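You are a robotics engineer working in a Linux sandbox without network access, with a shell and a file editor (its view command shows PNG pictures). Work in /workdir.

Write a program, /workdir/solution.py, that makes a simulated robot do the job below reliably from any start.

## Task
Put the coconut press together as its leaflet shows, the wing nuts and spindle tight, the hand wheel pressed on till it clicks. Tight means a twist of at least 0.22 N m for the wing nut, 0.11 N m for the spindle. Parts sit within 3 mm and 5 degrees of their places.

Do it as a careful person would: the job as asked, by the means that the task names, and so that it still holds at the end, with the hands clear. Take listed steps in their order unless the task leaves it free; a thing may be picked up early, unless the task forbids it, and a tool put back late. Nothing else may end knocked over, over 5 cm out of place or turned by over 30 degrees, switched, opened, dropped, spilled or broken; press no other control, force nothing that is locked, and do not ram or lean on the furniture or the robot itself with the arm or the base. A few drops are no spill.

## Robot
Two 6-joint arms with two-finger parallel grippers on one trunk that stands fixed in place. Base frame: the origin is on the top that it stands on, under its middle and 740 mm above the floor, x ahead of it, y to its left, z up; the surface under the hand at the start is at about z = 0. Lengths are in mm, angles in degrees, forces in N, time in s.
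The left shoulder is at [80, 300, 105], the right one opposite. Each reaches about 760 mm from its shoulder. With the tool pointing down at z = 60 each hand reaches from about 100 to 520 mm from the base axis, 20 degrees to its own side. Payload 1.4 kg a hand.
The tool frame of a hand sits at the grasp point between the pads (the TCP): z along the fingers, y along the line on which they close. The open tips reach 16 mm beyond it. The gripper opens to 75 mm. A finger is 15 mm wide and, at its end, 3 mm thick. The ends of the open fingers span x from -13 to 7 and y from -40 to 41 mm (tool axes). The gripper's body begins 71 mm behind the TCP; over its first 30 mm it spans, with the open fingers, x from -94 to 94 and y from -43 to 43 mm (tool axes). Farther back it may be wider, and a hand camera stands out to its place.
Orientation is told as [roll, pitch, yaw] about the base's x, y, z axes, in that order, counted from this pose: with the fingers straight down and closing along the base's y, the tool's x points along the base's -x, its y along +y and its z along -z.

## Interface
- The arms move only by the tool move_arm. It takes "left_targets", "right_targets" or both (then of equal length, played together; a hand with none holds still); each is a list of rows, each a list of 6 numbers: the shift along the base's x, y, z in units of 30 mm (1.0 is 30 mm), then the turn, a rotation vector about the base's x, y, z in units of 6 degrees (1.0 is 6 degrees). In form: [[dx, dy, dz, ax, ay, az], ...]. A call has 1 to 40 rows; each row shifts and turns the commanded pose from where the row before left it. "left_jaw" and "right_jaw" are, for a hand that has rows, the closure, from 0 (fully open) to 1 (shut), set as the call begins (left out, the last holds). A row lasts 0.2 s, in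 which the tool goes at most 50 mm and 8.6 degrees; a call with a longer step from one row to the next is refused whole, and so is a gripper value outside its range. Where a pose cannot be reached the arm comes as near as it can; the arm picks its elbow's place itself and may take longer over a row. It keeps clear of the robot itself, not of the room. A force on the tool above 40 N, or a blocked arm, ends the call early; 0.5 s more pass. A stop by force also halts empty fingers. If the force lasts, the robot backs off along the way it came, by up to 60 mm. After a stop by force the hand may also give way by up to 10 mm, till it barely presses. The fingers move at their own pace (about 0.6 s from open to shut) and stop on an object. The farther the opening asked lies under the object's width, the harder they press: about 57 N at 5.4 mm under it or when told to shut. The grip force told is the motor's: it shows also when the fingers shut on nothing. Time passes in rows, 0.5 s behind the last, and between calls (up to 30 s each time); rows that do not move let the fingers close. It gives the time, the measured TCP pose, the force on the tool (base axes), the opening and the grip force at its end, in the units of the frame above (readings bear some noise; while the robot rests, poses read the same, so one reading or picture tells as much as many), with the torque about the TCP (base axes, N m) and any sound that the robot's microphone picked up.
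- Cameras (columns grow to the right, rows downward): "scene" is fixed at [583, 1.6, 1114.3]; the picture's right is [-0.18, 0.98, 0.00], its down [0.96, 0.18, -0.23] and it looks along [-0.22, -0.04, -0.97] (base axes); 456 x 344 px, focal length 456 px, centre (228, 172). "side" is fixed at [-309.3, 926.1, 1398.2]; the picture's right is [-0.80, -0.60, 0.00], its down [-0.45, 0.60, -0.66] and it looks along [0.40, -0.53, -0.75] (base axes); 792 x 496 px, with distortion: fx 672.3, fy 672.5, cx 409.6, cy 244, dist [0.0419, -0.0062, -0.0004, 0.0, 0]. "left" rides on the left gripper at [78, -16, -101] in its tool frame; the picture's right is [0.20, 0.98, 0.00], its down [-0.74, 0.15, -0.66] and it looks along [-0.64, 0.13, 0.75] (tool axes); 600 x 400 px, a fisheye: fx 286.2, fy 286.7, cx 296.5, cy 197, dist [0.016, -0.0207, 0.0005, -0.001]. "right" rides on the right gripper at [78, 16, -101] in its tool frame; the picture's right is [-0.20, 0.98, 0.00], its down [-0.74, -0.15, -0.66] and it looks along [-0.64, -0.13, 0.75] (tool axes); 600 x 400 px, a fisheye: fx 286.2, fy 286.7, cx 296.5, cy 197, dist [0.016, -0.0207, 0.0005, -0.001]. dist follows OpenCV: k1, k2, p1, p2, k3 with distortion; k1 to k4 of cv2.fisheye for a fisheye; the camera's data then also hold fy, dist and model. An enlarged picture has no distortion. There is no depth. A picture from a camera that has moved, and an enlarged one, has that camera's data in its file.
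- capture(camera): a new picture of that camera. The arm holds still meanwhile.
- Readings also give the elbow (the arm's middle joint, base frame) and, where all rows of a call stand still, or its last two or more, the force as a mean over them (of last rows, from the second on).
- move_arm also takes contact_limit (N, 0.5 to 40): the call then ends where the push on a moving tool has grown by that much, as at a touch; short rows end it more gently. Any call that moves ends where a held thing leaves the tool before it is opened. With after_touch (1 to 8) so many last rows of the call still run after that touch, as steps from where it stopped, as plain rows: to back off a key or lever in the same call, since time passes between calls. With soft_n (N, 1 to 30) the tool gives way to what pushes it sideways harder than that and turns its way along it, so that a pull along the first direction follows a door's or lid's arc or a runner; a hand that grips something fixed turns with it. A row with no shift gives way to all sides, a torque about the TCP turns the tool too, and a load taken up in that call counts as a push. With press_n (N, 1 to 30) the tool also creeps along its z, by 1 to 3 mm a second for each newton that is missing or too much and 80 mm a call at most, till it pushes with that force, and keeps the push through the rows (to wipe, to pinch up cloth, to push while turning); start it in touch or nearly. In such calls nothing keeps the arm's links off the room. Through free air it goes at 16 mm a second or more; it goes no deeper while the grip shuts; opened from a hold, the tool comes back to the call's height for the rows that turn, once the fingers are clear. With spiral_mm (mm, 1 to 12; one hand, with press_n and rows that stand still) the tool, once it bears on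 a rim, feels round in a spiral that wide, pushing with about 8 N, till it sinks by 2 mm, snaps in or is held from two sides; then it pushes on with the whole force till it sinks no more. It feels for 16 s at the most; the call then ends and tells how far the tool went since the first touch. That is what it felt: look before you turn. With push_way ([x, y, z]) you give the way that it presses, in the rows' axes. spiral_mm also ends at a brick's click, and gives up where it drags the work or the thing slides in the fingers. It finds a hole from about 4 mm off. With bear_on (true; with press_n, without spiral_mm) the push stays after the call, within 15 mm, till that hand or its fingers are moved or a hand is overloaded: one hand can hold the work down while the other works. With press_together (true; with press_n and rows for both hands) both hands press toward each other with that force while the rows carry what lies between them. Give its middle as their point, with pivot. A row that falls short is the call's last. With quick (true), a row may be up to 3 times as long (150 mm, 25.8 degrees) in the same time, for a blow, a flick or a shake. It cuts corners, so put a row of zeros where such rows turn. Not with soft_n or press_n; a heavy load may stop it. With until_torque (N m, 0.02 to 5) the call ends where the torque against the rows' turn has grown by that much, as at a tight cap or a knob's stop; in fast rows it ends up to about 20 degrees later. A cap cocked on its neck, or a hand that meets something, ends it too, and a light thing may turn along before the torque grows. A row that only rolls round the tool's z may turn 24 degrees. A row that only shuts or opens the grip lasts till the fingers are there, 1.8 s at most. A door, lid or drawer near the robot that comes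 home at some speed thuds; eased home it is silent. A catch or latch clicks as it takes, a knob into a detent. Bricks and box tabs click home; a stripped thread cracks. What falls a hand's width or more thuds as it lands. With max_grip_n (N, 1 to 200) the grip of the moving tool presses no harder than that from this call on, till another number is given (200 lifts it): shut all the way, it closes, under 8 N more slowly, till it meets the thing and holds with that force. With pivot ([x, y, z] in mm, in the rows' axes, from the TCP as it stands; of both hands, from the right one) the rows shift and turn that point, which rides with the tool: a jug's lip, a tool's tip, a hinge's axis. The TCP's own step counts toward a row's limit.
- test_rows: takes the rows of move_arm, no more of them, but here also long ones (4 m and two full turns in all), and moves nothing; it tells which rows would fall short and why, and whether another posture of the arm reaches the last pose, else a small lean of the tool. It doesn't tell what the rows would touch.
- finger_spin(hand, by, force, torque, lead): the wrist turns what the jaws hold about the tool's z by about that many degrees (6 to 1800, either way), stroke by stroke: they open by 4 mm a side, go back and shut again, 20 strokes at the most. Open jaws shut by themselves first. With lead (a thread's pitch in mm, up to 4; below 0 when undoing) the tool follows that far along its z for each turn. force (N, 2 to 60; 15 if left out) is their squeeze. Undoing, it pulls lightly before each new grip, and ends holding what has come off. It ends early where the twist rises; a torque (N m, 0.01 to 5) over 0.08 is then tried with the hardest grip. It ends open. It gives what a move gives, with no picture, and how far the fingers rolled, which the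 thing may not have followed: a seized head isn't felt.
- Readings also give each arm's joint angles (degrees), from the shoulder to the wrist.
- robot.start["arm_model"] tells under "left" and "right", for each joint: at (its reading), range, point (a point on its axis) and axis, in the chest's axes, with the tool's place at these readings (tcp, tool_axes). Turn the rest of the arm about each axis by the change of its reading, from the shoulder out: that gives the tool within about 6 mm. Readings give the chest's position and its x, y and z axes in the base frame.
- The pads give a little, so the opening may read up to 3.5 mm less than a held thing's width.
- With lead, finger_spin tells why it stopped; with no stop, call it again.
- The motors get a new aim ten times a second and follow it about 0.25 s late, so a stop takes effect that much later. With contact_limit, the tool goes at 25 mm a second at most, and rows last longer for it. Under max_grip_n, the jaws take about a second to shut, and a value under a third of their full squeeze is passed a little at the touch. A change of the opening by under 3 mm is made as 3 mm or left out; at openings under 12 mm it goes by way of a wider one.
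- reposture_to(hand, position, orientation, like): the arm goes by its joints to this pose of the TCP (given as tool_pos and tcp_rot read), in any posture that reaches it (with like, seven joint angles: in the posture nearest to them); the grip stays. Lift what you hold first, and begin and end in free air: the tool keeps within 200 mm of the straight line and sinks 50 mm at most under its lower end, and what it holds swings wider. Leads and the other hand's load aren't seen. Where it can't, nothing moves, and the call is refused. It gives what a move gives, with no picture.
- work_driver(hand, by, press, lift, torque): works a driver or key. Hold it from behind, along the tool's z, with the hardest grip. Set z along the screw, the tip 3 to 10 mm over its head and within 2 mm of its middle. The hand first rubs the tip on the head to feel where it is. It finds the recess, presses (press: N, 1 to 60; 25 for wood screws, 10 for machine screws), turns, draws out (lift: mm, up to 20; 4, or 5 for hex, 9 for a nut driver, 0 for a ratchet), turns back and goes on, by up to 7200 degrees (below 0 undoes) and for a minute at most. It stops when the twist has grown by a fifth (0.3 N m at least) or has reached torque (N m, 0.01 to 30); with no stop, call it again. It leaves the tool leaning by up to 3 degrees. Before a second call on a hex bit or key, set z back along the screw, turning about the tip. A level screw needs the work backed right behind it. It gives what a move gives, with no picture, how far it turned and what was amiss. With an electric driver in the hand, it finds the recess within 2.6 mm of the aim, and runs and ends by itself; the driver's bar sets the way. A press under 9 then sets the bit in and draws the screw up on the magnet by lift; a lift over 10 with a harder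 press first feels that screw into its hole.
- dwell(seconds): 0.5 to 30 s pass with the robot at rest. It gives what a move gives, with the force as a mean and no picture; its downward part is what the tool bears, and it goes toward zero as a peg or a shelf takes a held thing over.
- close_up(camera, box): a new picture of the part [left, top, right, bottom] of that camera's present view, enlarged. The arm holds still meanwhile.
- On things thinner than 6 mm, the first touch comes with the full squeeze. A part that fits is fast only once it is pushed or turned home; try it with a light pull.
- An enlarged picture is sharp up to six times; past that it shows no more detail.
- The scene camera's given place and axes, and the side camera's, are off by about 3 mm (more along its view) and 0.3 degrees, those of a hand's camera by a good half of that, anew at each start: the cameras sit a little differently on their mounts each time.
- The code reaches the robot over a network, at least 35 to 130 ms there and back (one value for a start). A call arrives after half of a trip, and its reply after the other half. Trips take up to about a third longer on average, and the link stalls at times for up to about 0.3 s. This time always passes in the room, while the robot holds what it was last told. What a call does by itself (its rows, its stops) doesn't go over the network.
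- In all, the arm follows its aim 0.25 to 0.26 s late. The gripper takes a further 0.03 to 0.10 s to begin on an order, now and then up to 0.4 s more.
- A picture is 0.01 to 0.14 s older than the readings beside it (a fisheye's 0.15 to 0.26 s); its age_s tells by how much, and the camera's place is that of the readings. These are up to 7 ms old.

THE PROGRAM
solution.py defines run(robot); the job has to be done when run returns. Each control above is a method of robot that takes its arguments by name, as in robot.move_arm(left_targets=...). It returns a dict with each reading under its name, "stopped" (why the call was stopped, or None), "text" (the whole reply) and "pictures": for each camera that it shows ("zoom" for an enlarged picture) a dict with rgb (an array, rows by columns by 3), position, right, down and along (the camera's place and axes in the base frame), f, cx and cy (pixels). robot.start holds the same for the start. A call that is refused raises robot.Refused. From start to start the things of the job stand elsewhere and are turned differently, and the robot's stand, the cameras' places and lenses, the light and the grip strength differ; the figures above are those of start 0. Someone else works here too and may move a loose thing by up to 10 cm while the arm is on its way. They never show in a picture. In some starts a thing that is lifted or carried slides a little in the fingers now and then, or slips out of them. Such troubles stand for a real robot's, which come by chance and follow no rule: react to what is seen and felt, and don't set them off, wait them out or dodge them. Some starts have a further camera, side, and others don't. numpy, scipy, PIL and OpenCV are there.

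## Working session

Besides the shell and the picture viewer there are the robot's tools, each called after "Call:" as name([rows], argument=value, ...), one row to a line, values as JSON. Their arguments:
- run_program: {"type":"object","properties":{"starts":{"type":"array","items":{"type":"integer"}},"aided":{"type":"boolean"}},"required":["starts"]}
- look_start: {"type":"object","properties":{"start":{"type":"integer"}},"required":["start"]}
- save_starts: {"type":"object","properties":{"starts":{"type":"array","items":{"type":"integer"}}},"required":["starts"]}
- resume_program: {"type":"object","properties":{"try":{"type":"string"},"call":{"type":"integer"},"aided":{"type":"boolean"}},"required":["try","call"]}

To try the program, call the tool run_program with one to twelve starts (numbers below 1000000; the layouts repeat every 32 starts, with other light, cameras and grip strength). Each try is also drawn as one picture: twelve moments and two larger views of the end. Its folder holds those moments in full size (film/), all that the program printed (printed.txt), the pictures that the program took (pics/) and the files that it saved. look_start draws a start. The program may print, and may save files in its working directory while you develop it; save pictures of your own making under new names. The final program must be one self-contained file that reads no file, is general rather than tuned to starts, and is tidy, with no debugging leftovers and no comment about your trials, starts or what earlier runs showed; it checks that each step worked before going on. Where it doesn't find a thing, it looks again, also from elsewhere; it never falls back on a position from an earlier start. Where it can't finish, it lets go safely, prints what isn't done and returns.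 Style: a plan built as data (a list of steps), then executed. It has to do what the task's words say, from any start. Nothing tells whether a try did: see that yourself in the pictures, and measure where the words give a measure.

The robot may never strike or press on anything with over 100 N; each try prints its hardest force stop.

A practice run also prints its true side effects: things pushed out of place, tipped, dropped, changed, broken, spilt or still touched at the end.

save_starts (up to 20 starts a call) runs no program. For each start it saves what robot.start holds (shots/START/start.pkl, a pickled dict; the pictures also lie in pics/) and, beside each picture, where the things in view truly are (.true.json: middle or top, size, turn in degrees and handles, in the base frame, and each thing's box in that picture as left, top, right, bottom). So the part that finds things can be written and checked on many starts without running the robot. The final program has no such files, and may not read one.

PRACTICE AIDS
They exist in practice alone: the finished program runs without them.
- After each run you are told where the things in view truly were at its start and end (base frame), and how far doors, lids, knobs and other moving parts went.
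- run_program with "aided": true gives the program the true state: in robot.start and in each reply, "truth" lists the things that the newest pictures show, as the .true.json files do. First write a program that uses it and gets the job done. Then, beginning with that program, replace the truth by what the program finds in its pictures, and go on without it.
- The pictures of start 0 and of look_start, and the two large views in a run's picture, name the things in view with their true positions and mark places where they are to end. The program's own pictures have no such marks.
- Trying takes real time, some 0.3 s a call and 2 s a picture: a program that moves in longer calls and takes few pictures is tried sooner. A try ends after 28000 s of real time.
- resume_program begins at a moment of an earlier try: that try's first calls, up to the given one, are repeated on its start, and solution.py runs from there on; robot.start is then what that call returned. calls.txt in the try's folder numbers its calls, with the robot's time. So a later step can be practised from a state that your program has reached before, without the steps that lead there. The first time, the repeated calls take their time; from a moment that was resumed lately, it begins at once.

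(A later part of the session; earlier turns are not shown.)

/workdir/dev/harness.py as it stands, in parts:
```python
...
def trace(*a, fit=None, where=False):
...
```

```bash
cd /workdir && grep -H " look " runs/03[0-6]_*/trace.txt | python3 -c "
import sys,re
out=[]
for l in sys.stdin:
    m=re.match(r'runs/(\S+)/trace.txt:(\d+) \d+ look (\w+) ([a-z ]+?) (\d\.\d+) (\d+) .* (ov\d+)',l)
    if m and float(m[5])<0.53 and m[4]=='spindle': out.append((m[1],m[2],m[3],m[5],m[6],m[7]))
for o in out: print(*o)
"; grep -H " look " runs/03[256]_*/trace.txt | python3 -c "
import sys,re
out=[]
for l in sys.stdin:
    m=re.match(r'runs/(\S+)/trace.txt:(\d+) \d+ look (\w+) ([a-z ]+?) (\d\.\d+) (\d+) .* (ov\d+)',l)
    if m and float(m[5])<0.53 and m[4]!='spindle': out.append('%s %s %s %s'%(m[1][-3:],m[3],m[4],m[5]))
print('; '.join(out))
"
```

```text
030_start46 146 left 0.49 277 ov0156
030_start53 797 right 0.48 266 ov0744
031_start63 58 right 0.52 244 ov0068
032_start71 60 right 0.50 259 ov0077
033_start77 146 right 0.03 278 ov0167
033_start85 79 right 0.50 232 ov0099
034_start117 940 right 0.44 283 ov0794
034_start138 1244 right 0.31 179 ov0929
034_start138 1247 right 0.29 251 ov0935
034_start138 1250 right 0.20 274 ov0940
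034_start138 1622 right 0.35 275 ov1221
034_start138 1625 right 0.37 284 ov1226
034_start138 1628 right 0.41 272 ov1232
034_start138 1985 right 0.33 289 ov1478
034_start138 1988 right 0.33 280 ov1484
034_start138 1991 right 0.37 253 ov1489
034_start138 2353 right 0.40 184 ov1776
034_start138 2356 right 0.29 247 ov1782
034_start138 2359 right 0.33 262 ov1787
034_start138 2720 right 0.31 231 ov2071
034_start138 2723 right 0.24 256 ov2077
034_start138 2726 right 0.45 263 ov2082
035_start167 77 right 0.51 260 ov0087
035_start171 943 right 0.51 235 ov0775
036_start175 791 right 0.50 204 ov0714
036_start175 793 right 0.51 203 ov0715
t69 right crossbar 0.44; t72 side pan 0.42; t72 side pan 0.40; t72 side pan 0.42; t72 side pan 0.15; t72 side pan 0.19; t72 side pan 0.14; t72 side pan 0.08; t73 right sieve 0.06; t74 side sieve 0.52; t75 side wheel 0.51; t75 right pan 0.37; t75 right pan 0.52; t75 right pan 0.26; t75 right pan 0.36; t75 right pan 0.52; t75 right pan 0.31; t75 right pan 0.41; t75 side pan 0.50; t75 right piston 0.02; t78 right first nut 0.03; t80 left cylinder 0.31; t80 left pan 0.14; t80 right wheel 0.12; t88 scene bag 0.52; t88 side stand 0.00; 161 right sieve 0.04; 161 scene cylinder 0.20; 162 right first nut 0.01; 167 right cylinder 0.21; 168 side pan 0.50; 173 left cylinder 0.09; 176 left cylinder 0.28; 179 left bag 0.32; 181 right cylinder 0.45; 181 left cylinder 0.27; 182 side sieve 0.10; 182 left first nut 0.50
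```

```bash
cd /workdir && cat > dev/offs.py <<'EOF'
# offs.py RUN...: my own measure of each part's offset from its place in the stand
import sys,glob,collections,re,numpy as np
C=collections.defaultdict(list)
for r in sys.argv[1:]:
  for d in sorted(glob.glob('/workdir/runs/%s_*'%r)):
    last={}
    for l in open(d+'/trace.txt'):
        m=re.match(r'\d+ \d+ placed ([a-z ]+?) \[.*?\] \[(.*?)\] (\S+) in stand \[(.*?)\]',l)
        if m: last[m[1]]=(np.array(m[2].split(),float),float(m[3]),np.array(m[4].split(),float))
    for k,(a,lean,b) in last.items():
        if np.hypot(*a[:2])<6 and k not in('spindle','wheel') and 'nut' not in k: C[k].append((np.hypot(*(a if k=='beaker' else b)[:2]),a[2],lean,d[-3:]))
for k,v in C.items():
    a=np.array([x[:3] for x in v]); print('%-9s n=%d xy'%(k,len(a)),np.percentile(a[:,0],[50,90,100]).round(2),max(v)[3],'z',np.percentile(a[:,1],[0,50,100]).round(2),'lean',np.percentile(a[:,2],[50,100]).round(2))
EOF
python3 dev/offs.py 032 034 035 036
```

```text
beaker    n=48 xy [0.66 0.93 5.49] t72 z [-1.47  0.02  1.05] lean [0.14 5.4 ]
pan       n=48 xy [0.49 0.79 0.93] t68 z [-0.57 -0.03  0.35] lean [0.09 0.56]
sieve     n=48 xy [0.8  1.5  2.16] t88 z [-0.36 -0.17  0.01] lean [0.13 0.27]
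bag       n=48 xy [0.89 1.44 2.11] t88 z [-0.85  0.18  0.87] lean [0.44 1.11]
cylinder  n=47 xy [0.59 1.01 3.13] t88 z [-0.89 -0.13  0.9 ] lean [0.1  0.57]
piston    n=45 xy [0.54 0.98 2.  ] t69 z [-0.87 -0.09  0.45] lean [0.11 0.36]
crossbar  n=44 xy [0.59 0.9  0.99] t71 z [-0.56 -0.25  0.5 ] lean [0.24 0.92]
```

```bash
cd /workdir; ls; wc -l src/*; df -h . | tail -1; cat dev/final.sh; cat dev/mk.sh
```

```text
dev
pics
runs
shots
solution.py
src
src_c10
src_c11
src_c12
src_c5
src_c8
src_c9
start0
    11 src/00_head.py
   219 src/10_geometry.py
   193 src/20_parts.py
   256 src/30_view.py
   114 src/40_belief.py
    44 src/45_hand.py
   333 src/50_arm.py
   378 src/60_world.py
   215 src/70_plan.py
   169 src/80_moves.py
   147 src/82_fallen.py
   408 src/85_skills.py
   158 src/87_thread.py
    87 src/90_main.py
  2732 total
/dev/vda        252G   45G   37G  56% /
#!/bin/bash
# build the final solution.py: src without the trace lines
cd /workdir; python3 - <<'P'
import glob, ast
parts = []
for f in sorted(glob.glob('src/*.py')):
    lines = [l for l in open(f).read().rstrip('\n').split('\n') if not l.strip().startswith('trace(')]
    parts.append('\n'.join(lines))
text = '\n\n\n'.join(parts) + '\n'
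ast.parse(text); assert ' trace(' not in text
open('${1:-solution.py}'.replace('${1:-solution.py}', __import__('os').environ.get('OUT', 'solution.py')), 'w').write(text)
P
#!/bin/bash
# mk.sh test.py [extra line]: build a development solution.py
cd /workdir; (for f in src/*.py; do cat $f; echo; echo; done; cat dev/harness.py; cat $1; echo "$2") > solution.py; python3 -c "import ast;ast.parse(open('/workdir/solution.py').read())"
```

```bash
cd /workdir; cat src/90_main* src/40_belief*
```

```text
# ---------------------------------------------------------------- the job

PLAN = [
    Step("beaker", "stand", flat(0, RING_Y, z=PLATE), (44, 6), 0.7),
    Step("pan", "stand", flat(0, 0, z=DECK), (12,), 0.8, free=False),
    Step("sieve", "pan", flat(0, 0, z=4.2), (8,), 0.8),
    Step("bag", "sieve", flat(0, 0, z=4.7), (16,), 0.7, 0.3, beside=("pan",)),
    Step("cylinder", "pan", flat(0, 0, z=4.1), (70, 9), 0.8, 0.5, beside=("bag",)),
    Step("piston", "cylinder", flat(0, 0, z=51), (37,), 0.7, 0.6),
    Step("crossbar", "stand", flat(0, 0, z=SHOULDER), (26,), 0.6, free=False),
    Step("first nut", "stand", flat(POST_X, 0, z=SHOULDER + 12), (14,), 0.5, finish="screw", thread=(1.5, 6, 0.22)),
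    Step("second nut", "stand", flat(-POST_X, 0, z=SHOULDER + 12), (14,), 0.5, finish="screw", thread=(1.5, 6, 0.22)),
    Step("spindle", "crossbar", flat(0, 0, z=0.6), (21.5,), 0.6, finish="screw", thread=(5, 4, 0.11)),
    Step("wheel", "spindle", flat(0, 0, z=63.7), (11,), 0.6, finish="press_on"),
]


class Job(Fitter):
    ATTEMPTS = 7

    def get_ready(self):
        for _ in range(3):
            try:
                self.begin()
                return True
            except MISHAPS as trouble:
                print(f"looking round: {trouble}")
                trace("TROUBLE", "begin", trouble, where=True)
        return False

    def attempt(self, step):
        thing = self.world[step.part]
        for other in self.world.things.values():
            if other.fallen and not other.known:
                self.retrieve(other)
        self.take_stock()
        if not thing.known and not thing.fallen:
            self.search()
        if not thing.known:
            self.retrieve(thing)
        if not thing.known:
            self.suppose_seated(step)
            raise Gone(f"the {thing.name} is not on the table")
        self.check_turn(thing)
        if not self.seated(step):
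            self.take_to_seat(step)
            self.check_turn(thing)
            if not self.seated(step):
                raise Trouble(f"the {thing.name} does not sit right")
        if step.pitch:
            self.tighten(step)

    def do(self, step):
        """Carry out a step, trying again after trouble; true if it is done."""
        for arm in self.arms:
            arm.heard = ""
        troubles = []
        while len(troubles) < self.ATTEMPTS and sum(isinstance(trouble, Gone) for trouble in troubles) < 2:
            try:
                if troubles:
                    self.recover(step)
                self.attempt(step)
                return True
            except MISHAPS as trouble:
                troubles.append(trouble)
                print(f"{step.part}: {trouble}")
                trace("TROUBLE", step.part, trouble, where=True)
        return False

    def stand_down(self, step):
        """Leave the hands empty and clear of the work."""
        for arm in self.arms:
            actions = [lambda: arm.held and self.unload(arm, step)] * 2
            for action in (*actions, lambda: arm.held or self.let_go(arm), lambda: self.park(arm)):
                try:
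                    action()
                except MISHAPS as trouble:
                    print(f"{arm.name} arm: {trouble}")


def run(robot):
    job, left = Job(robot), list(PLAN)
    if job.get_ready():
        while left and job.do(left[0]):
            left.pop(0)
    job.stand_down((left or PLAN)[0])
    print("Not done: " + ", ".join(step.part for step in left) if left else "The press is put together.")
# ---------------------------------------------------------------- what is known, and how well

class Trouble(Exception):
    """A step went wrong in a way that another try may mend."""


class Gone(Trouble):
    """A part is nowhere to be seen."""


MISHAPS = (Trouble, ValueError, IndexError, RuntimeError, cv2.error)


class Belief:
    """A Kalman filter over named blocks of small corrections."""

    def __init__(self):
        self.x, self.P, self.at = np.zeros(0), np.zeros((0, 0)), {}

    def __getitem__(self, key):
        return self.x[self.at[key]]

    def restart(self, key, sigma, J=None):
        """Set a block to zero, uncertain by sigma (or by a covariance) on top of what J takes from the others."""
        sigma = np.asarray(sigma, float)
        if key not in self.at:
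            self.at[key] = slice(len(self.x), len(self.x) + len(sigma))
            self.x, self.P = np.pad(self.x, (0, len(sigma))), np.pad(self.P, (0, len(sigma)))
        at = self.at[key]
        J = np.zeros((len(sigma), len(self.x))) if J is None else np.pad(J, ((0, 0), (0, len(self.x) - J.shape[1])))
        cross = J @ self.P
        own = cross @ J.T + (np.diag(sigma ** 2) if sigma.ndim == 1 else sigma)
        self.x[at], self.P[at], self.P[:, at] = 0, cross, cross.T
        self.P[at, at] = own

    def loosen(self, key, sigma, keep=1.0):
        at = self.at[key]
        self.x[at] *= keep
        self.P[at] *= keep
        self.P[:, at] *= keep
        self.P[at, at] += np.diag(np.square(sigma))

    def slope(self, pose, keys):
        """The value of the function pose, and how it changes with the blocks named."""
        T, J = pose(), np.zeros((6, len(self.x)))
        for key in set(keys):
            for i in range(len(self.x))[self.at[key]]:
                self.x[i] += 1e-3
                J[:, i] = between(T, pose()) / 1e-3
                self.x[i] -= 1e-3
        return T, J

    def learn(self, pose, keys, found, H, pull, floor):
        """Take in a fit: pose() was found at found, with information H and the remaining pull."""
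        soften = np.linalg.inv(np.eye(6) + H @ floor)
        H, pull, before = soften @ H, soften @ pull, self.x.copy()
        for _ in range(3):
            T, J = self.slope(pose, keys)
            gain = self.P @ J.T @ np.linalg.inv(np.eye(6) + H @ J @ self.P @ J.T)
            self.x = before + gain @ (H @ (between(T, found) + J @ (self.x - before)) + pull)
        self.P = self.P - gain @ H @ J @ self.P
        self.P = (self.P + self.P.T) / 2


class Thing:
    """Something with a pose: in the room, or on a parent that carries it along."""

    def __init__(self, belief, name, kind=None):
        self.belief, self.name, self.kind = belief, name, kind
        self.shape = kind.shape if kind else None
        self.local = self.parent = None
        self.sure = False                           # whether a hand's camera has seen it where it is
        self.fallen = False                         # whether it may lie anyhow
        self.last = None                            # where it was lost
        self.play = np.zeros(6)                     # how far it may shift unnoticed

    @property
    def known(self):
        return self.local is not None and getattr(self.parent, "known", True)

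    @property
    def keys(self):
        return [self.name] + (self.parent.keys if self.parent else [])

    def pose(self):
        if self.local is None:
            raise Trouble(f"the {self.name} is lost")
        T = nudge(self.local, self.belief[self.name])
        return self.parent.pose() @ T if self.parent else T

    def middle(self):
        return apply(self.pose(), self.shape.centre)

    def askew(self):
        """Is it in a hand, or does it lie in an unusual way?"""
        return isinstance(self.parent, Arm) or abs(lean_of(self.pose()) - lean_of(self.kind.rest)) > 9

    def put(self, local, sigma, parent=None, play=(0,) * 6):
        self.local, self.parent, self.play = local, parent, np.array(play, float)
        self.belief.restart(self.name, sigma)
        return self

    def hang_on(self, parent, sigma, play):
        """Change the parent; the pose stays, and gets less sure by sigma."""
        above = parent.pose if parent else frame
        local, J = self.belief.slope(lambda: inv(above()) @ self.pose(), self.keys + (parent.keys if parent else []))
        self.local, self.parent, self.play = local, parent, np.array(play, float)
        self.belief.restart(self.name, sigma, J)

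    def seen_from(self, other, stirred=False):
        """The pose in the other's frame and its covariance; if stirred, as if it had shifted by its play."""
        T, J = self.belief.slope(lambda: inv(other.pose()) @ self.pose(), self.keys + other.keys)
        own = J[:, self.belief.at[self.name]] * self.play * stirred
        return T, J @ self.belief.P @ J.T + own @ own.T
```

```bash
cd /workdir; cat src/00_head.py src/85_skills.py
```

```text
import collections
import copy
import functools
import itertools

import cv2
import numpy as np
from scipy import ndimage
from scipy.sparse.csgraph import dijkstra
from scipy.spatial import ConvexHull

# ---------------------------------------------------------------- picking and placing

class Step:
    """A part and its seat, a frame on a support (None: the table); free: its turn about the vertical is free.

    gates: the heights above the seat at which the part has to pass something closely;
    slack: how exactly it has to be aimed there; leeway: how far it may be set toward the middle of the stand;
    finish: the Worker's method that ends the step; beside: other parts that show where the seat is;
    thread: its pitch, its turns and the twist that is tight.
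    """

    def __init__(self, part, support, seat, gates, slack, leeway=0.0, free=True, finish="set_down", beside=(),
                 thread=(0, 0, 0)):
        self.part, self.support, self.offset, self.gates = part, support, seat, gates
        self.slack, self.leeway, self.free, self.finish, self.beside = slack, leeway, free, finish, beside
        self.pitch, self.turns, self.torque = thread

    def tolerance(self, thing):
        lean = np.clip(100 / thing.shape.radius, 1, 2)
        turn = 8 if self.free else np.degrees(self.slack / thing.shape.radius) + 0.2
        return np.array([self.slack, self.slack, 2.5, lean, lean, turn])


class Planner(Retriever):
    """Chooses arm and grip for a step."""

    def seat(self, step):
        if not step.support:
            return step.offset
        seat = self.world[step.support].pose() @ step.offset
        inward = (self.world["stand"].pose() - seat)[:3, 3] * [1, 1, 0]
        return shifted(seat, unit(inward) * min(np.linalg.norm(inward), step.leeway))

    def unbar(self):
        for arm in self.arms:
            arm.barred.clear()

    def table_merits(self, arm, thing, poses, which):
        """Merits of some grips on a thing that would lie at each of the poses: (pose, grip, like turn of the part)."""
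        grips = grips_of(thing)
        tools = poses[:, None, None] @ alike(thing.kind) @ grips.frames[which, None]
        merits, level = np.full(tools.shape[:3], -1.0), np.abs(tools[..., 2, 1]) < 0.14
        gaps = np.broadcast_to(grips.openings[which, None], merits.shape)
        merits[level] = Room(self.world, arm, (thing,), alone=True).merits(tools[level], gaps[level], (0, 15, 30))
        return merits

    def pick_merits(self, arm, thing):
        """Merits of each grip (rows) on a thing as it lies, for each like turn of it (columns)."""
        grips, room = grips_of(thing), Room(self.world, arm, alone=True)
        tools, need = thing.pose() @ alike(thing.kind) @ grips.frames[:, None], 0.5 if thing.fallen else 1
        if thing.askew():
            return room.merits(tools, grips.openings[:, None], (0, 15, 30, 50), True, need)
        merits = room.merits(tools, grips.openings[:, None], (0, 15, 30), False, need)
        return np.where(np.abs(tools[..., 2, 1]) < 0.17, merits, -1)

    def seat_merits(self, arm, step):
        """Merits of each grip (rows) for each way (columns) in which the part may be turned at its seat."""
        thing, seat, top = self.world[step.part], self.seat(step), max(step.gates)
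        grips, ways = grips_of(thing), turns(15) if step.free else alike(thing.kind)
        room = Room(self.world, arm, (thing,), [] if step.free else [(thing.shape, seat)], True)
        lifts = (top - 5, top + 22) if step.pitch else (0, top / 2 + 6, top + 22)
        merits = room.merits(seat @ ways @ grips.frames[:, None], grips.openings[:, None], lifts)
        merits[~grips.firm] = -1
        if step.pitch:
            merits = np.min([np.roll(merits, k, 1) for k in range(4)], axis=0)
        return merits, ways

    def best(self, arm, thing, pick, place, ways, which=slice(None)):
        """The best choice from the merits of picking (grip, like turn) and of placing (grip, way)."""
        grips, a, b = grips_of(thing), pick.max(1), place.max(1)
        merit = np.where(np.minimum(a, b) > 0, np.minimum(a, b) + 0.2 * (a + b) - grips.costs[which] + 1.5, 0)
        g = merit.argmax()
        like, row = alike(thing.kind)[pick[g].argmax()], np.arange(len(grips.frames))[which][g]
        return grips.choice(merit[g], arm, row, like @ grips.frames[row], ways[place[g].argmax()] @ inv(like))

    def choose(self, step):
        thing = self.world[step.part]
        return max((self.best(arm, thing, self.pick_merits(arm, thing), *self.seat_merits(arm, step))
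                    for arm in self.arms), key=lambda choice: choice.merit)

    def free_places(self, thing, rest, count):
        """Poses at random in which the thing would lie at rest on bare table, well clear of all else."""
        world = self.world
        cells = AREA[(ndimage.distance_transform_edt(world.top) * CELL > 45) & (world.bare > 0)]
        cells = cells[np.min([np.linalg.norm(cells - arm.base[:2], axis=1) for arm in self.arms], axis=0) < 470]
        cells = cells[self.random.integers(len(cells), size=40 * count)]
        poses = frame(np.c_[cells, np.zeros(len(cells))], spin(2, self.random.uniform(0, 360, len(cells)))) @ rest
        skin = thing.shape.skin[::len(thing.shape.skin) // 60 + 1]
        balls = placed(poses, np.c_[skin, np.zeros(len(skin))])
        bare = ndimage.map_coordinates(world.bare, np.moveaxis(balls[..., :2] - AREA[0, 0], -1, 0) / CELL, order=0)
        clear = Room(world, self.arms[0], (thing,)).apart(balls[..., :3].reshape(-1, 3)).reshape(len(poses), -1)
        poses = poses[(clear.min(1) > 22) & bare.all(1)][:count]
        if not len(poses):
            raise Trouble("no free place on the table")
        return poses

    def onward(self, step, poses):
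        """For each pose on the table, the merit of the best grip that takes the part from there to its seat."""
        thing, best = self.world[step.part], np.zeros(len(poses))
        for arm in self.arms:
            place = self.seat_merits(arm, step)[0]
            which = leading(thing, place)
            merits = np.minimum(self.table_merits(arm, thing, poses, which).max(2), place[which].max(1))
            best = np.maximum(best, (merits - 0.5 * grips_of(thing).costs[which]).max(1, initial=0))
        return best

    def relay(self, step):
        """The choice that best takes the part to a better place on the table, and the step to that place."""
        thing, found = self.world[step.part], []
        poses = self.free_places(thing, thing.kind.rest, 250)
        onward = self.onward(step, poses)
        order = np.argsort(-onward)[:60]
        for arm in self.arms:
            pick = self.pick_merits(arm, thing)
            which = leading(thing, np.where(grips_of(thing).within(62, thing.kind.rest)[:, None], pick, -1))
            for k, place in zip(order, self.table_merits(arm, thing, poses[order], which)) if which else ():
                choice = self.best(arm, thing, pick[which], place, alike(thing.kind), which)
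                merit = choice.merit and max(choice.merit + onward[k] - 1.3, (choice.merit + onward[k]) / 20)
                found.append((choice._replace(merit=merit), poses[k]))
        choice, pose = max(found, key=lambda entry: entry[0].merit, default=(Choice(0, *[None] * 5), None))
        return choice, Step(step.part, None, pose, (0,), 4, free=False)

    def airy_tools(self, arm, thing):
        """Tool frames at random in which the arm would hold a thing in free air, between the arms."""
        count, room = 9000, Room(self.world, arm, (thing,), alone=True)
        turn, pitch, roll = self.random.uniform((-180, 0, -180), (180, 150, 180), (count, 3)).T
        tools = frame(self.random.uniform((200, -170, 130), (480, 170, 380), (count, 3)),
                      spin(2, turn) @ spin(1, -pitch) @ spin(2, roll) @ DOWN)
        tools = tools[arm.ease(joints_for(tools, arm.base)) > 12]
        return tools[(room.clearance(joints_for(tools, arm.base)) > 35)
                     & (room.apart(tools[:, :3, 3]) > min(1.4 * thing.shape.radius, 50))]

    def meetings(self, giver, thing):
        """Ways to pass a thing to the other hand, which can set it down right: (merit, both choices, its pose)."""
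        grips, taker, likes = grips_of(thing), giver.other, alike(thing.kind)
        pick, airy = self.pick_merits(giver, thing), self.airy_tools(giver, thing)
        rows = np.repeat(np.flatnonzero(grips.within(36, thing.kind.rest)), len(likes))
        takes = np.resize(likes, (len(rows), 4, 4)) @ grips.frames[rows]
        hands = np.array([placed(T, taker.hand(grips.openings[k])) for T, k in zip(takes, rows)])
        for g in leading(thing, pick):
            give = likes[pick[g].argmax()] @ grips.frames[g]
            apart = nearest(placed(give, giver.hand(grips.openings[g])), hands)
            worth = np.minimum(apart, 8) / 8 - grips.costs[rows] - 0.3 * takes[:, :3, 2] @ give[:3, 2]
            few = [k for k in np.argsort(-worth) if apart[k] > 2][:40]
            tools = airy[:, None] @ inv(give) @ takes[few]
            ease = np.min([taker.ease(joints_for(tools @ frame(-back * Z), taker.base)) for back in (0, 60)], axis=0)
            merit = np.where(ease > 8, np.minimum(ease, 25) / 25 + worth[few] + pick[g].max() + 3, 0)
            for i, k in zip(*np.unravel_index(np.argsort(-merit, axis=None)[:min(30, (merit > 0).sum())], merit.shape)):
                yield (merit[i, k], grips.choice(1, giver, g, give), grips.choice(1, taker, rows[few[k]], takes[few[k]]),
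                       airy[i] @ inv(give))

    def meeting(self, thing):
        """The best way to pass a thing from hand to hand: both choices and its pose in the air."""
        ways = [way for giver in self.arms for way in self.meetings(giver, thing)]
        for _, give, take, pose in sorted(ways, key=lambda way: -way[0]):
            room = Room(self.world, take.arm, (thing,))
            room.beware_of(give.arm.balls(joints_for(pose @ give.grip, give.arm.base), give.opening))
            if (room.merits(pose @ take.grip[None], take.opening, (0, 30, 60), True) > 0.5).all() \
                    and room.apart(apply(pose, thing.shape.skin)).min() > 25:
                return give, take, pose
        raise Trouble(f"no hand gets at the {thing.name} as it lies")


def leading(thing, merits):
    """The numbers of the best few grips."""
    return [g for g in np.argsort(grips_of(thing).costs - merits.max(1) + 9 * (merits.max(1) <= 0))[:10]
            if merits[g].max() > 0]


class Worker(Planner):
    IN_HAND = [3, 1, 3, 3, 5, 3]

    def hover(self, thing, tool, up=Z):
        """The lift of the tool at which its fingertips are well above the thing."""
        return min(((apply(thing.pose(), thing.shape.corners) - tool[:3, 3]) @ up).max() + 42, 70)

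    def pick(self, thing, choice):
        world, arm = self.world, choice.arm
        up = -(thing.pose() @ choice.grip)[:3, 2] if thing.askew() else Z
        tool = lambda lift: shifted(thing.pose() @ choice.grip, lift * up)
        high, arm.opening = self.hover(thing, tool(0), up), choice.opening
        arm.barred.append(tool(0))
        self.go_over(arm, tool(0), high, up)
        missing, lay = self.missing(), thing.local
        world.orient(arm)
        if self.missing() != missing or not (world.look_at if thing.parent else world.confirm)(arm.camera, thing) \
                or thing.local is not lay:
            raise Trouble(f"things are not as they were at the {thing.name}")
        if not (Room(world, arm, (thing,)).spare(joints_for(tool(0), arm.base), arm.opening) > 0.4
                and arm.reaches(arm.line(tool(-1)))):
            raise Trouble(f"the hand cannot get to the {thing.name} this way")
        arm.glide(arm.line(tool(high - 20)), pace=10)
        if world.look_at(arm.camera, thing) == 0:
            raise Trouble(f"the {thing.name} is not where it was")
        arm.settle(tool(high - 20), PAD, [3, 3, 6, 3, 3, 3], 3)
        arm.glide(arm.line(tool(0)), pace=10)
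        world.look_at(arm.camera, thing)
        if arm.settle(tool(0), PAD, [1.6, 1.6, 1.4, 2.5, 2.5, 3], 4)[1] > 2.2:
            raise Trouble(f"the fingers do not get round the {thing.name}")
        arm.jaws(0, rows=7, max_grip_n=grips_of(thing).force)
        trace("gripped", thing.name, arm.gap, arm.squeeze)
        if not choice.width - 4.5 < arm.gap < choice.width + 4:
            raise Trouble(f"the fingers did not get the {thing.name}")
        arm.held, arm.width = thing, arm.gap
        arm.drag.carry(min(thing.shape.radius / 350, 0.2))
        thing.hang_on(arm, [0.8, 1.2, 0.8, 1.5, 1.5, 1.5], self.IN_HAND)
        if arm.other.held:
            arm.other.held = None
            self.let_go(arm.other, endwise=True)
        else:
            self.rise(arm, 35)
        self.check_hold(arm)
        arm.barred.pop()

    def check_hold(self, arm):
        thing = arm.held
        self.world.belief.loosen(thing.name, [0.1, 0.05, 0.1, 0.1, 0.2, 0.1])
        if not self.world.look_at(arm.camera, thing):
            raise Trouble(f"the {thing.name} is not in the hand as it was")
        trace("hold", thing.name, arm.gap, arm.squeeze, self.world.belief[thing.name])

    def measure(self, arm, step):
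        """Look at the held part and at its seat with every camera that can see them."""
        world, thing = self.world, arm.held
        self.check_hold(arm)
        if step.support:
            around = [world[name] for name in (step.support, *step.beside)]
            points = np.vstack([apply(T, thing.shape.corners * [1.25, 1.25, 1]) for T in (thing.pose(), self.seat(step))])
            world.look(arm.camera, around, points)
            for camera in world.fixed:
                world.look(camera, [*around, thing], points)
            trace("relative", thing.name, (inv(self.seat(step)) @ thing.pose())[:3, 3], lean_of(thing.pose()), "sd", np.sqrt(np.diag(thing.seen_from(world[step.support])[1])))

    def height(self, step):
        return self.world[step.part].pose()[2, 3] - self.seat(step)[2, 3]

    def misfit(self, step):
        """How far the part is from its seat, or from its thread, in multiples of what will do."""
        thing = self.world[step.part]
        T = inv(self.seat(step)) @ thing.pose()
        turn = 0 if step.free else wrap(yaw_of(T), 360 / thing.kind.fold)
        return max(np.hypot(*T[:2, 3]) / 2.2, (T[2, 3] - step.turns * step.pitch) / 2.4, -T[2, 3] / 4,
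                   lean_of(T) / 4, abs(turn) / 4)

    def clicked(self):
        return any(sound in arm.heard for arm in self.arms for sound in ("snap", "click"))

    def seated(self, step):
        return self.clicked() if step.finish == "press_on" else self.misfit(step) < 1

    def align(self, arm, step, tool, gate, fine=1.0):
        """Hold the part just over a gate, exactly in line with its seat."""
        thing = arm.held
        arm.glide(arm.line(tool(gate + 4)), pace=8, free=gate == step.gates[0])
        for _ in range(3):
            self.measure(arm, step)
            foot = (inv(arm.pose()) @ thing.pose())[:3, 3]
            if not arm.settle(tool(gate + 4), foot, fine * step.tolerance(thing))[0]:
                break

    def bring(self, arm, step, way):
        """Carry the held part over its seat; gives the tool's frame for each height of the part above it."""
        thing = arm.held
        tool = lambda lift: shifted(self.seat(step) @ way @ inv(thing.pose()) @ arm.pose(), lift * Z)
        over = tool(step.gates[0])
        self.go(arm, shifted(over, min(22, arm.headroom(over)) * Z))
        self.world.orient(arm)
        self.measure(arm, step)
        self.align(arm, step, tool, step.gates[0])
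        return tool

    def lower(self, arm, step, tool):
        """Lower the held part through its gates."""
        thing = arm.held
        for gate in step.gates:
            for attempt in range(5):
                if attempt or gate != step.gates[0]:
                    self.align(arm, step, tool, gate)
                arm.glide(arm.line(tool(max(gate - 7 - 2 * attempt, -3))), pace=5, free=False)
                self.check_hold(arm)
                trace("gate", gate, self.height(step), arm.force, (inv(self.seat(step)) @ thing.pose())[:2, 3])
                if self.height(step) < gate - 3:
                    break
            else:
                raise Trouble(f"the {thing.name} does not go in")

    def set_down(self, arm, step, tool):
        thing, world = arm.held, self.world
        if step.support:
            self.lower(arm, step, tool)
        goal = 0.0
        for _ in range(20):
            goal = max(self.height(step) - 12, -2.5) if goal > -2.5 else goal - self.height(step)
            arm.glide(arm.line(tool(goal)), pace=5, free=False, still=2)
            trace("down", goal, self.height(step), arm.force, (inv(self.seat(step)) @ thing.pose())[:2, 3])
            if self.height(step) > goal + 8 or (goal <= -2.5 and self.height(step) < 1.2):
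                break
        self.measure(arm, step)
        if self.height(step) > 5:
            raise Trouble(f"the {thing.name} does not go down")
        if step.support and np.linalg.norm((thing.pose() - self.seat(step))[:2, 3]) > 1:
            self.align(arm, step, tool, -3, 0.7)
        self.release(arm, world["stand"] if step.support else None)
        seen = [world.look_at(camera, thing, [world[step.support]] if step.support else [])
                for camera in (arm.camera, *world.fixed)]
        trace("placed", thing.name, seen, (inv(self.seat(step)) @ thing.pose())[:3, 3], lean_of(thing.pose()), "in stand", (inv(world["stand"].pose()) @ thing.pose())[:3, 3])
        if not any(seen):
            raise Trouble(f"the {thing.name} is not where it was put")

    def release(self, arm, parent):
        arm.held.hang_on(parent, [0.7, 0.7, 0.7, 0.7, 0.7, 1], [2, 2, 2, 2, 2, 2])
        arm.held = None
        self.let_go(arm)

    def let_go(self, arm, endwise=False):
        arm.jaws(arm.opening, rows=3)
        arm.drag.carry(0)
        self.rise(arm, *(45, -arm.pose()[:3, 2]) if endwise else (20,))

    def carry_out(self, step, choice):
        trace("choose", step.part, step.support, choice.arm.name, choice.merit, choice.width, lean_of(DOWN @ choice.grip[:3, :3]), self.seat(step)[:3, 3])
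        self.clear_for(choice.arm)
        self.pick(self.world[step.part], choice)
        getattr(self, step.finish)(choice.arm, step, self.bring(choice.arm, step, choice.way))

    def turn_over(self, step):
        """Pass the part from one hand to the other, and set it down the right way up."""
        thing = self.world[step.part]
        give, take, pose = self.meeting(thing)
        trace("meeting", give.arm.name, give.width, take.width, pose[:3, 3], lean_of(pose), (pose @ give.grip)[:3, 2], (pose @ take.grip)[:3, 2])
        self.clear_for(give.arm)
        self.pick(thing, give)
        self.go(give.arm, pose @ inv(thing.pose()) @ give.arm.pose())
        self.check_hold(give.arm)
        self.pick(thing, take)
        self.lay_down(take.arm, step)

    def take_to_seat(self, step):
        """Take the part to its seat, by way of a better place on the table where no good grip does it at once."""
        thing, choice = self.world[step.part], self.choose(step)
        for count in range(4):
            if choice.merit > (0 if count else 1.6):
                break
            first, relay = self.relay(step)
            if first.merit > (choice.merit and choice.merit + 0.25):
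                self.carry_out(relay, first)
            elif thing.askew() and not choice.merit:
                self.turn_over(step)
            else:
                break
            choice = self.choose(step)
        if choice.merit <= 0:
            self.unbar()
            raise Trouble(f"no grip takes the {step.part} to its seat")
        self.carry_out(step, choice)

    def lay_down(self, arm, step):
        """Put the held part on a free place on the table, as it usually lies if the hand can."""
        thing, ways, hold = arm.held, alike(arm.held.kind), inv(arm.held.pose()) @ arm.pose()
        for rest in (thing.kind.rest, thing.kind.resting(DOWN @ hold[:3, :3].T)):
            poses = self.free_places(thing, rest, 150)
            tools = poses[:, None] @ ways @ hold
            merits = Room(self.world, arm, alone=True).merits(tools, arm.opening, (0, 15, 30))
            if merits.max() > 0:
                break
            thing.fallen = True
        worth = np.where(merits > 0, merits + self.onward(step, poses)[:, None] - np.abs(tools[..., 2, 1]), -9)
        k, way = np.unravel_index(worth.argmax(), worth.shape)
        aside = Step(step.part, None, poses[k], (0,), 4, free=False)
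        self.clear_for(arm)
        self.rise(arm, 10)
        self.set_down(arm, aside, self.bring(arm, aside, ways[way]))

    def suppose_seated(self, step, yaw=0.0):
        self.world[step.part].put(step.offset @ flat(0, 0, yaw, step.turns * step.pitch), [1] * 6,
                                  self.world[step.support], [3, 3, 4, 4, 4, 30 if step.free else 5])

    def unload(self, arm, step):
        """Be rid of the held part: let go of it at its seat or lay it down, if it is still in the hand."""
        world, thing = self.world, arm.held
        arm.jaws(None)
        if arm.gap < 1.5 or (arm.gap < arm.width - 4 and arm.squeeze < 3):
            arm.held, thing.fallen, T = None, True, inv(self.seat(step)) @ thing.pose()
            if np.hypot(*T[:2, 3]) < 40:
                self.suppose_seated(step, yaw_of(T))
            else:
                world.lose(thing)
            return self.let_go(arm)
        thing.play = 2.5 * np.array(self.IN_HAND)
        world.look_at(arm.camera, thing)
        if self.seated(step) or self.misfit(step) < 1:
            self.release(arm, world["stand"])
        else:
            self.lay_down(arm, step)

    def recover(self, step):
        """After trouble: get the hands empty and clear, and see where the part is."""
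        thing = self.world[step.part]
        for arm in sorted(self.arms, key=lambda arm: bool(arm.held)):
            if arm.held:
                self.unload(arm, step)
            elif Room(self.world, arm).clearance(arm.joints()) < 12:
                self.let_go(arm, endwise=thing.known and thing.askew())
        if thing.known and thing.parent:
            self.recheck(thing)
        if thing.known and thing.parent and self.height(step) < -5:
            self.world.lose(thing)
        thing.sure = False
```

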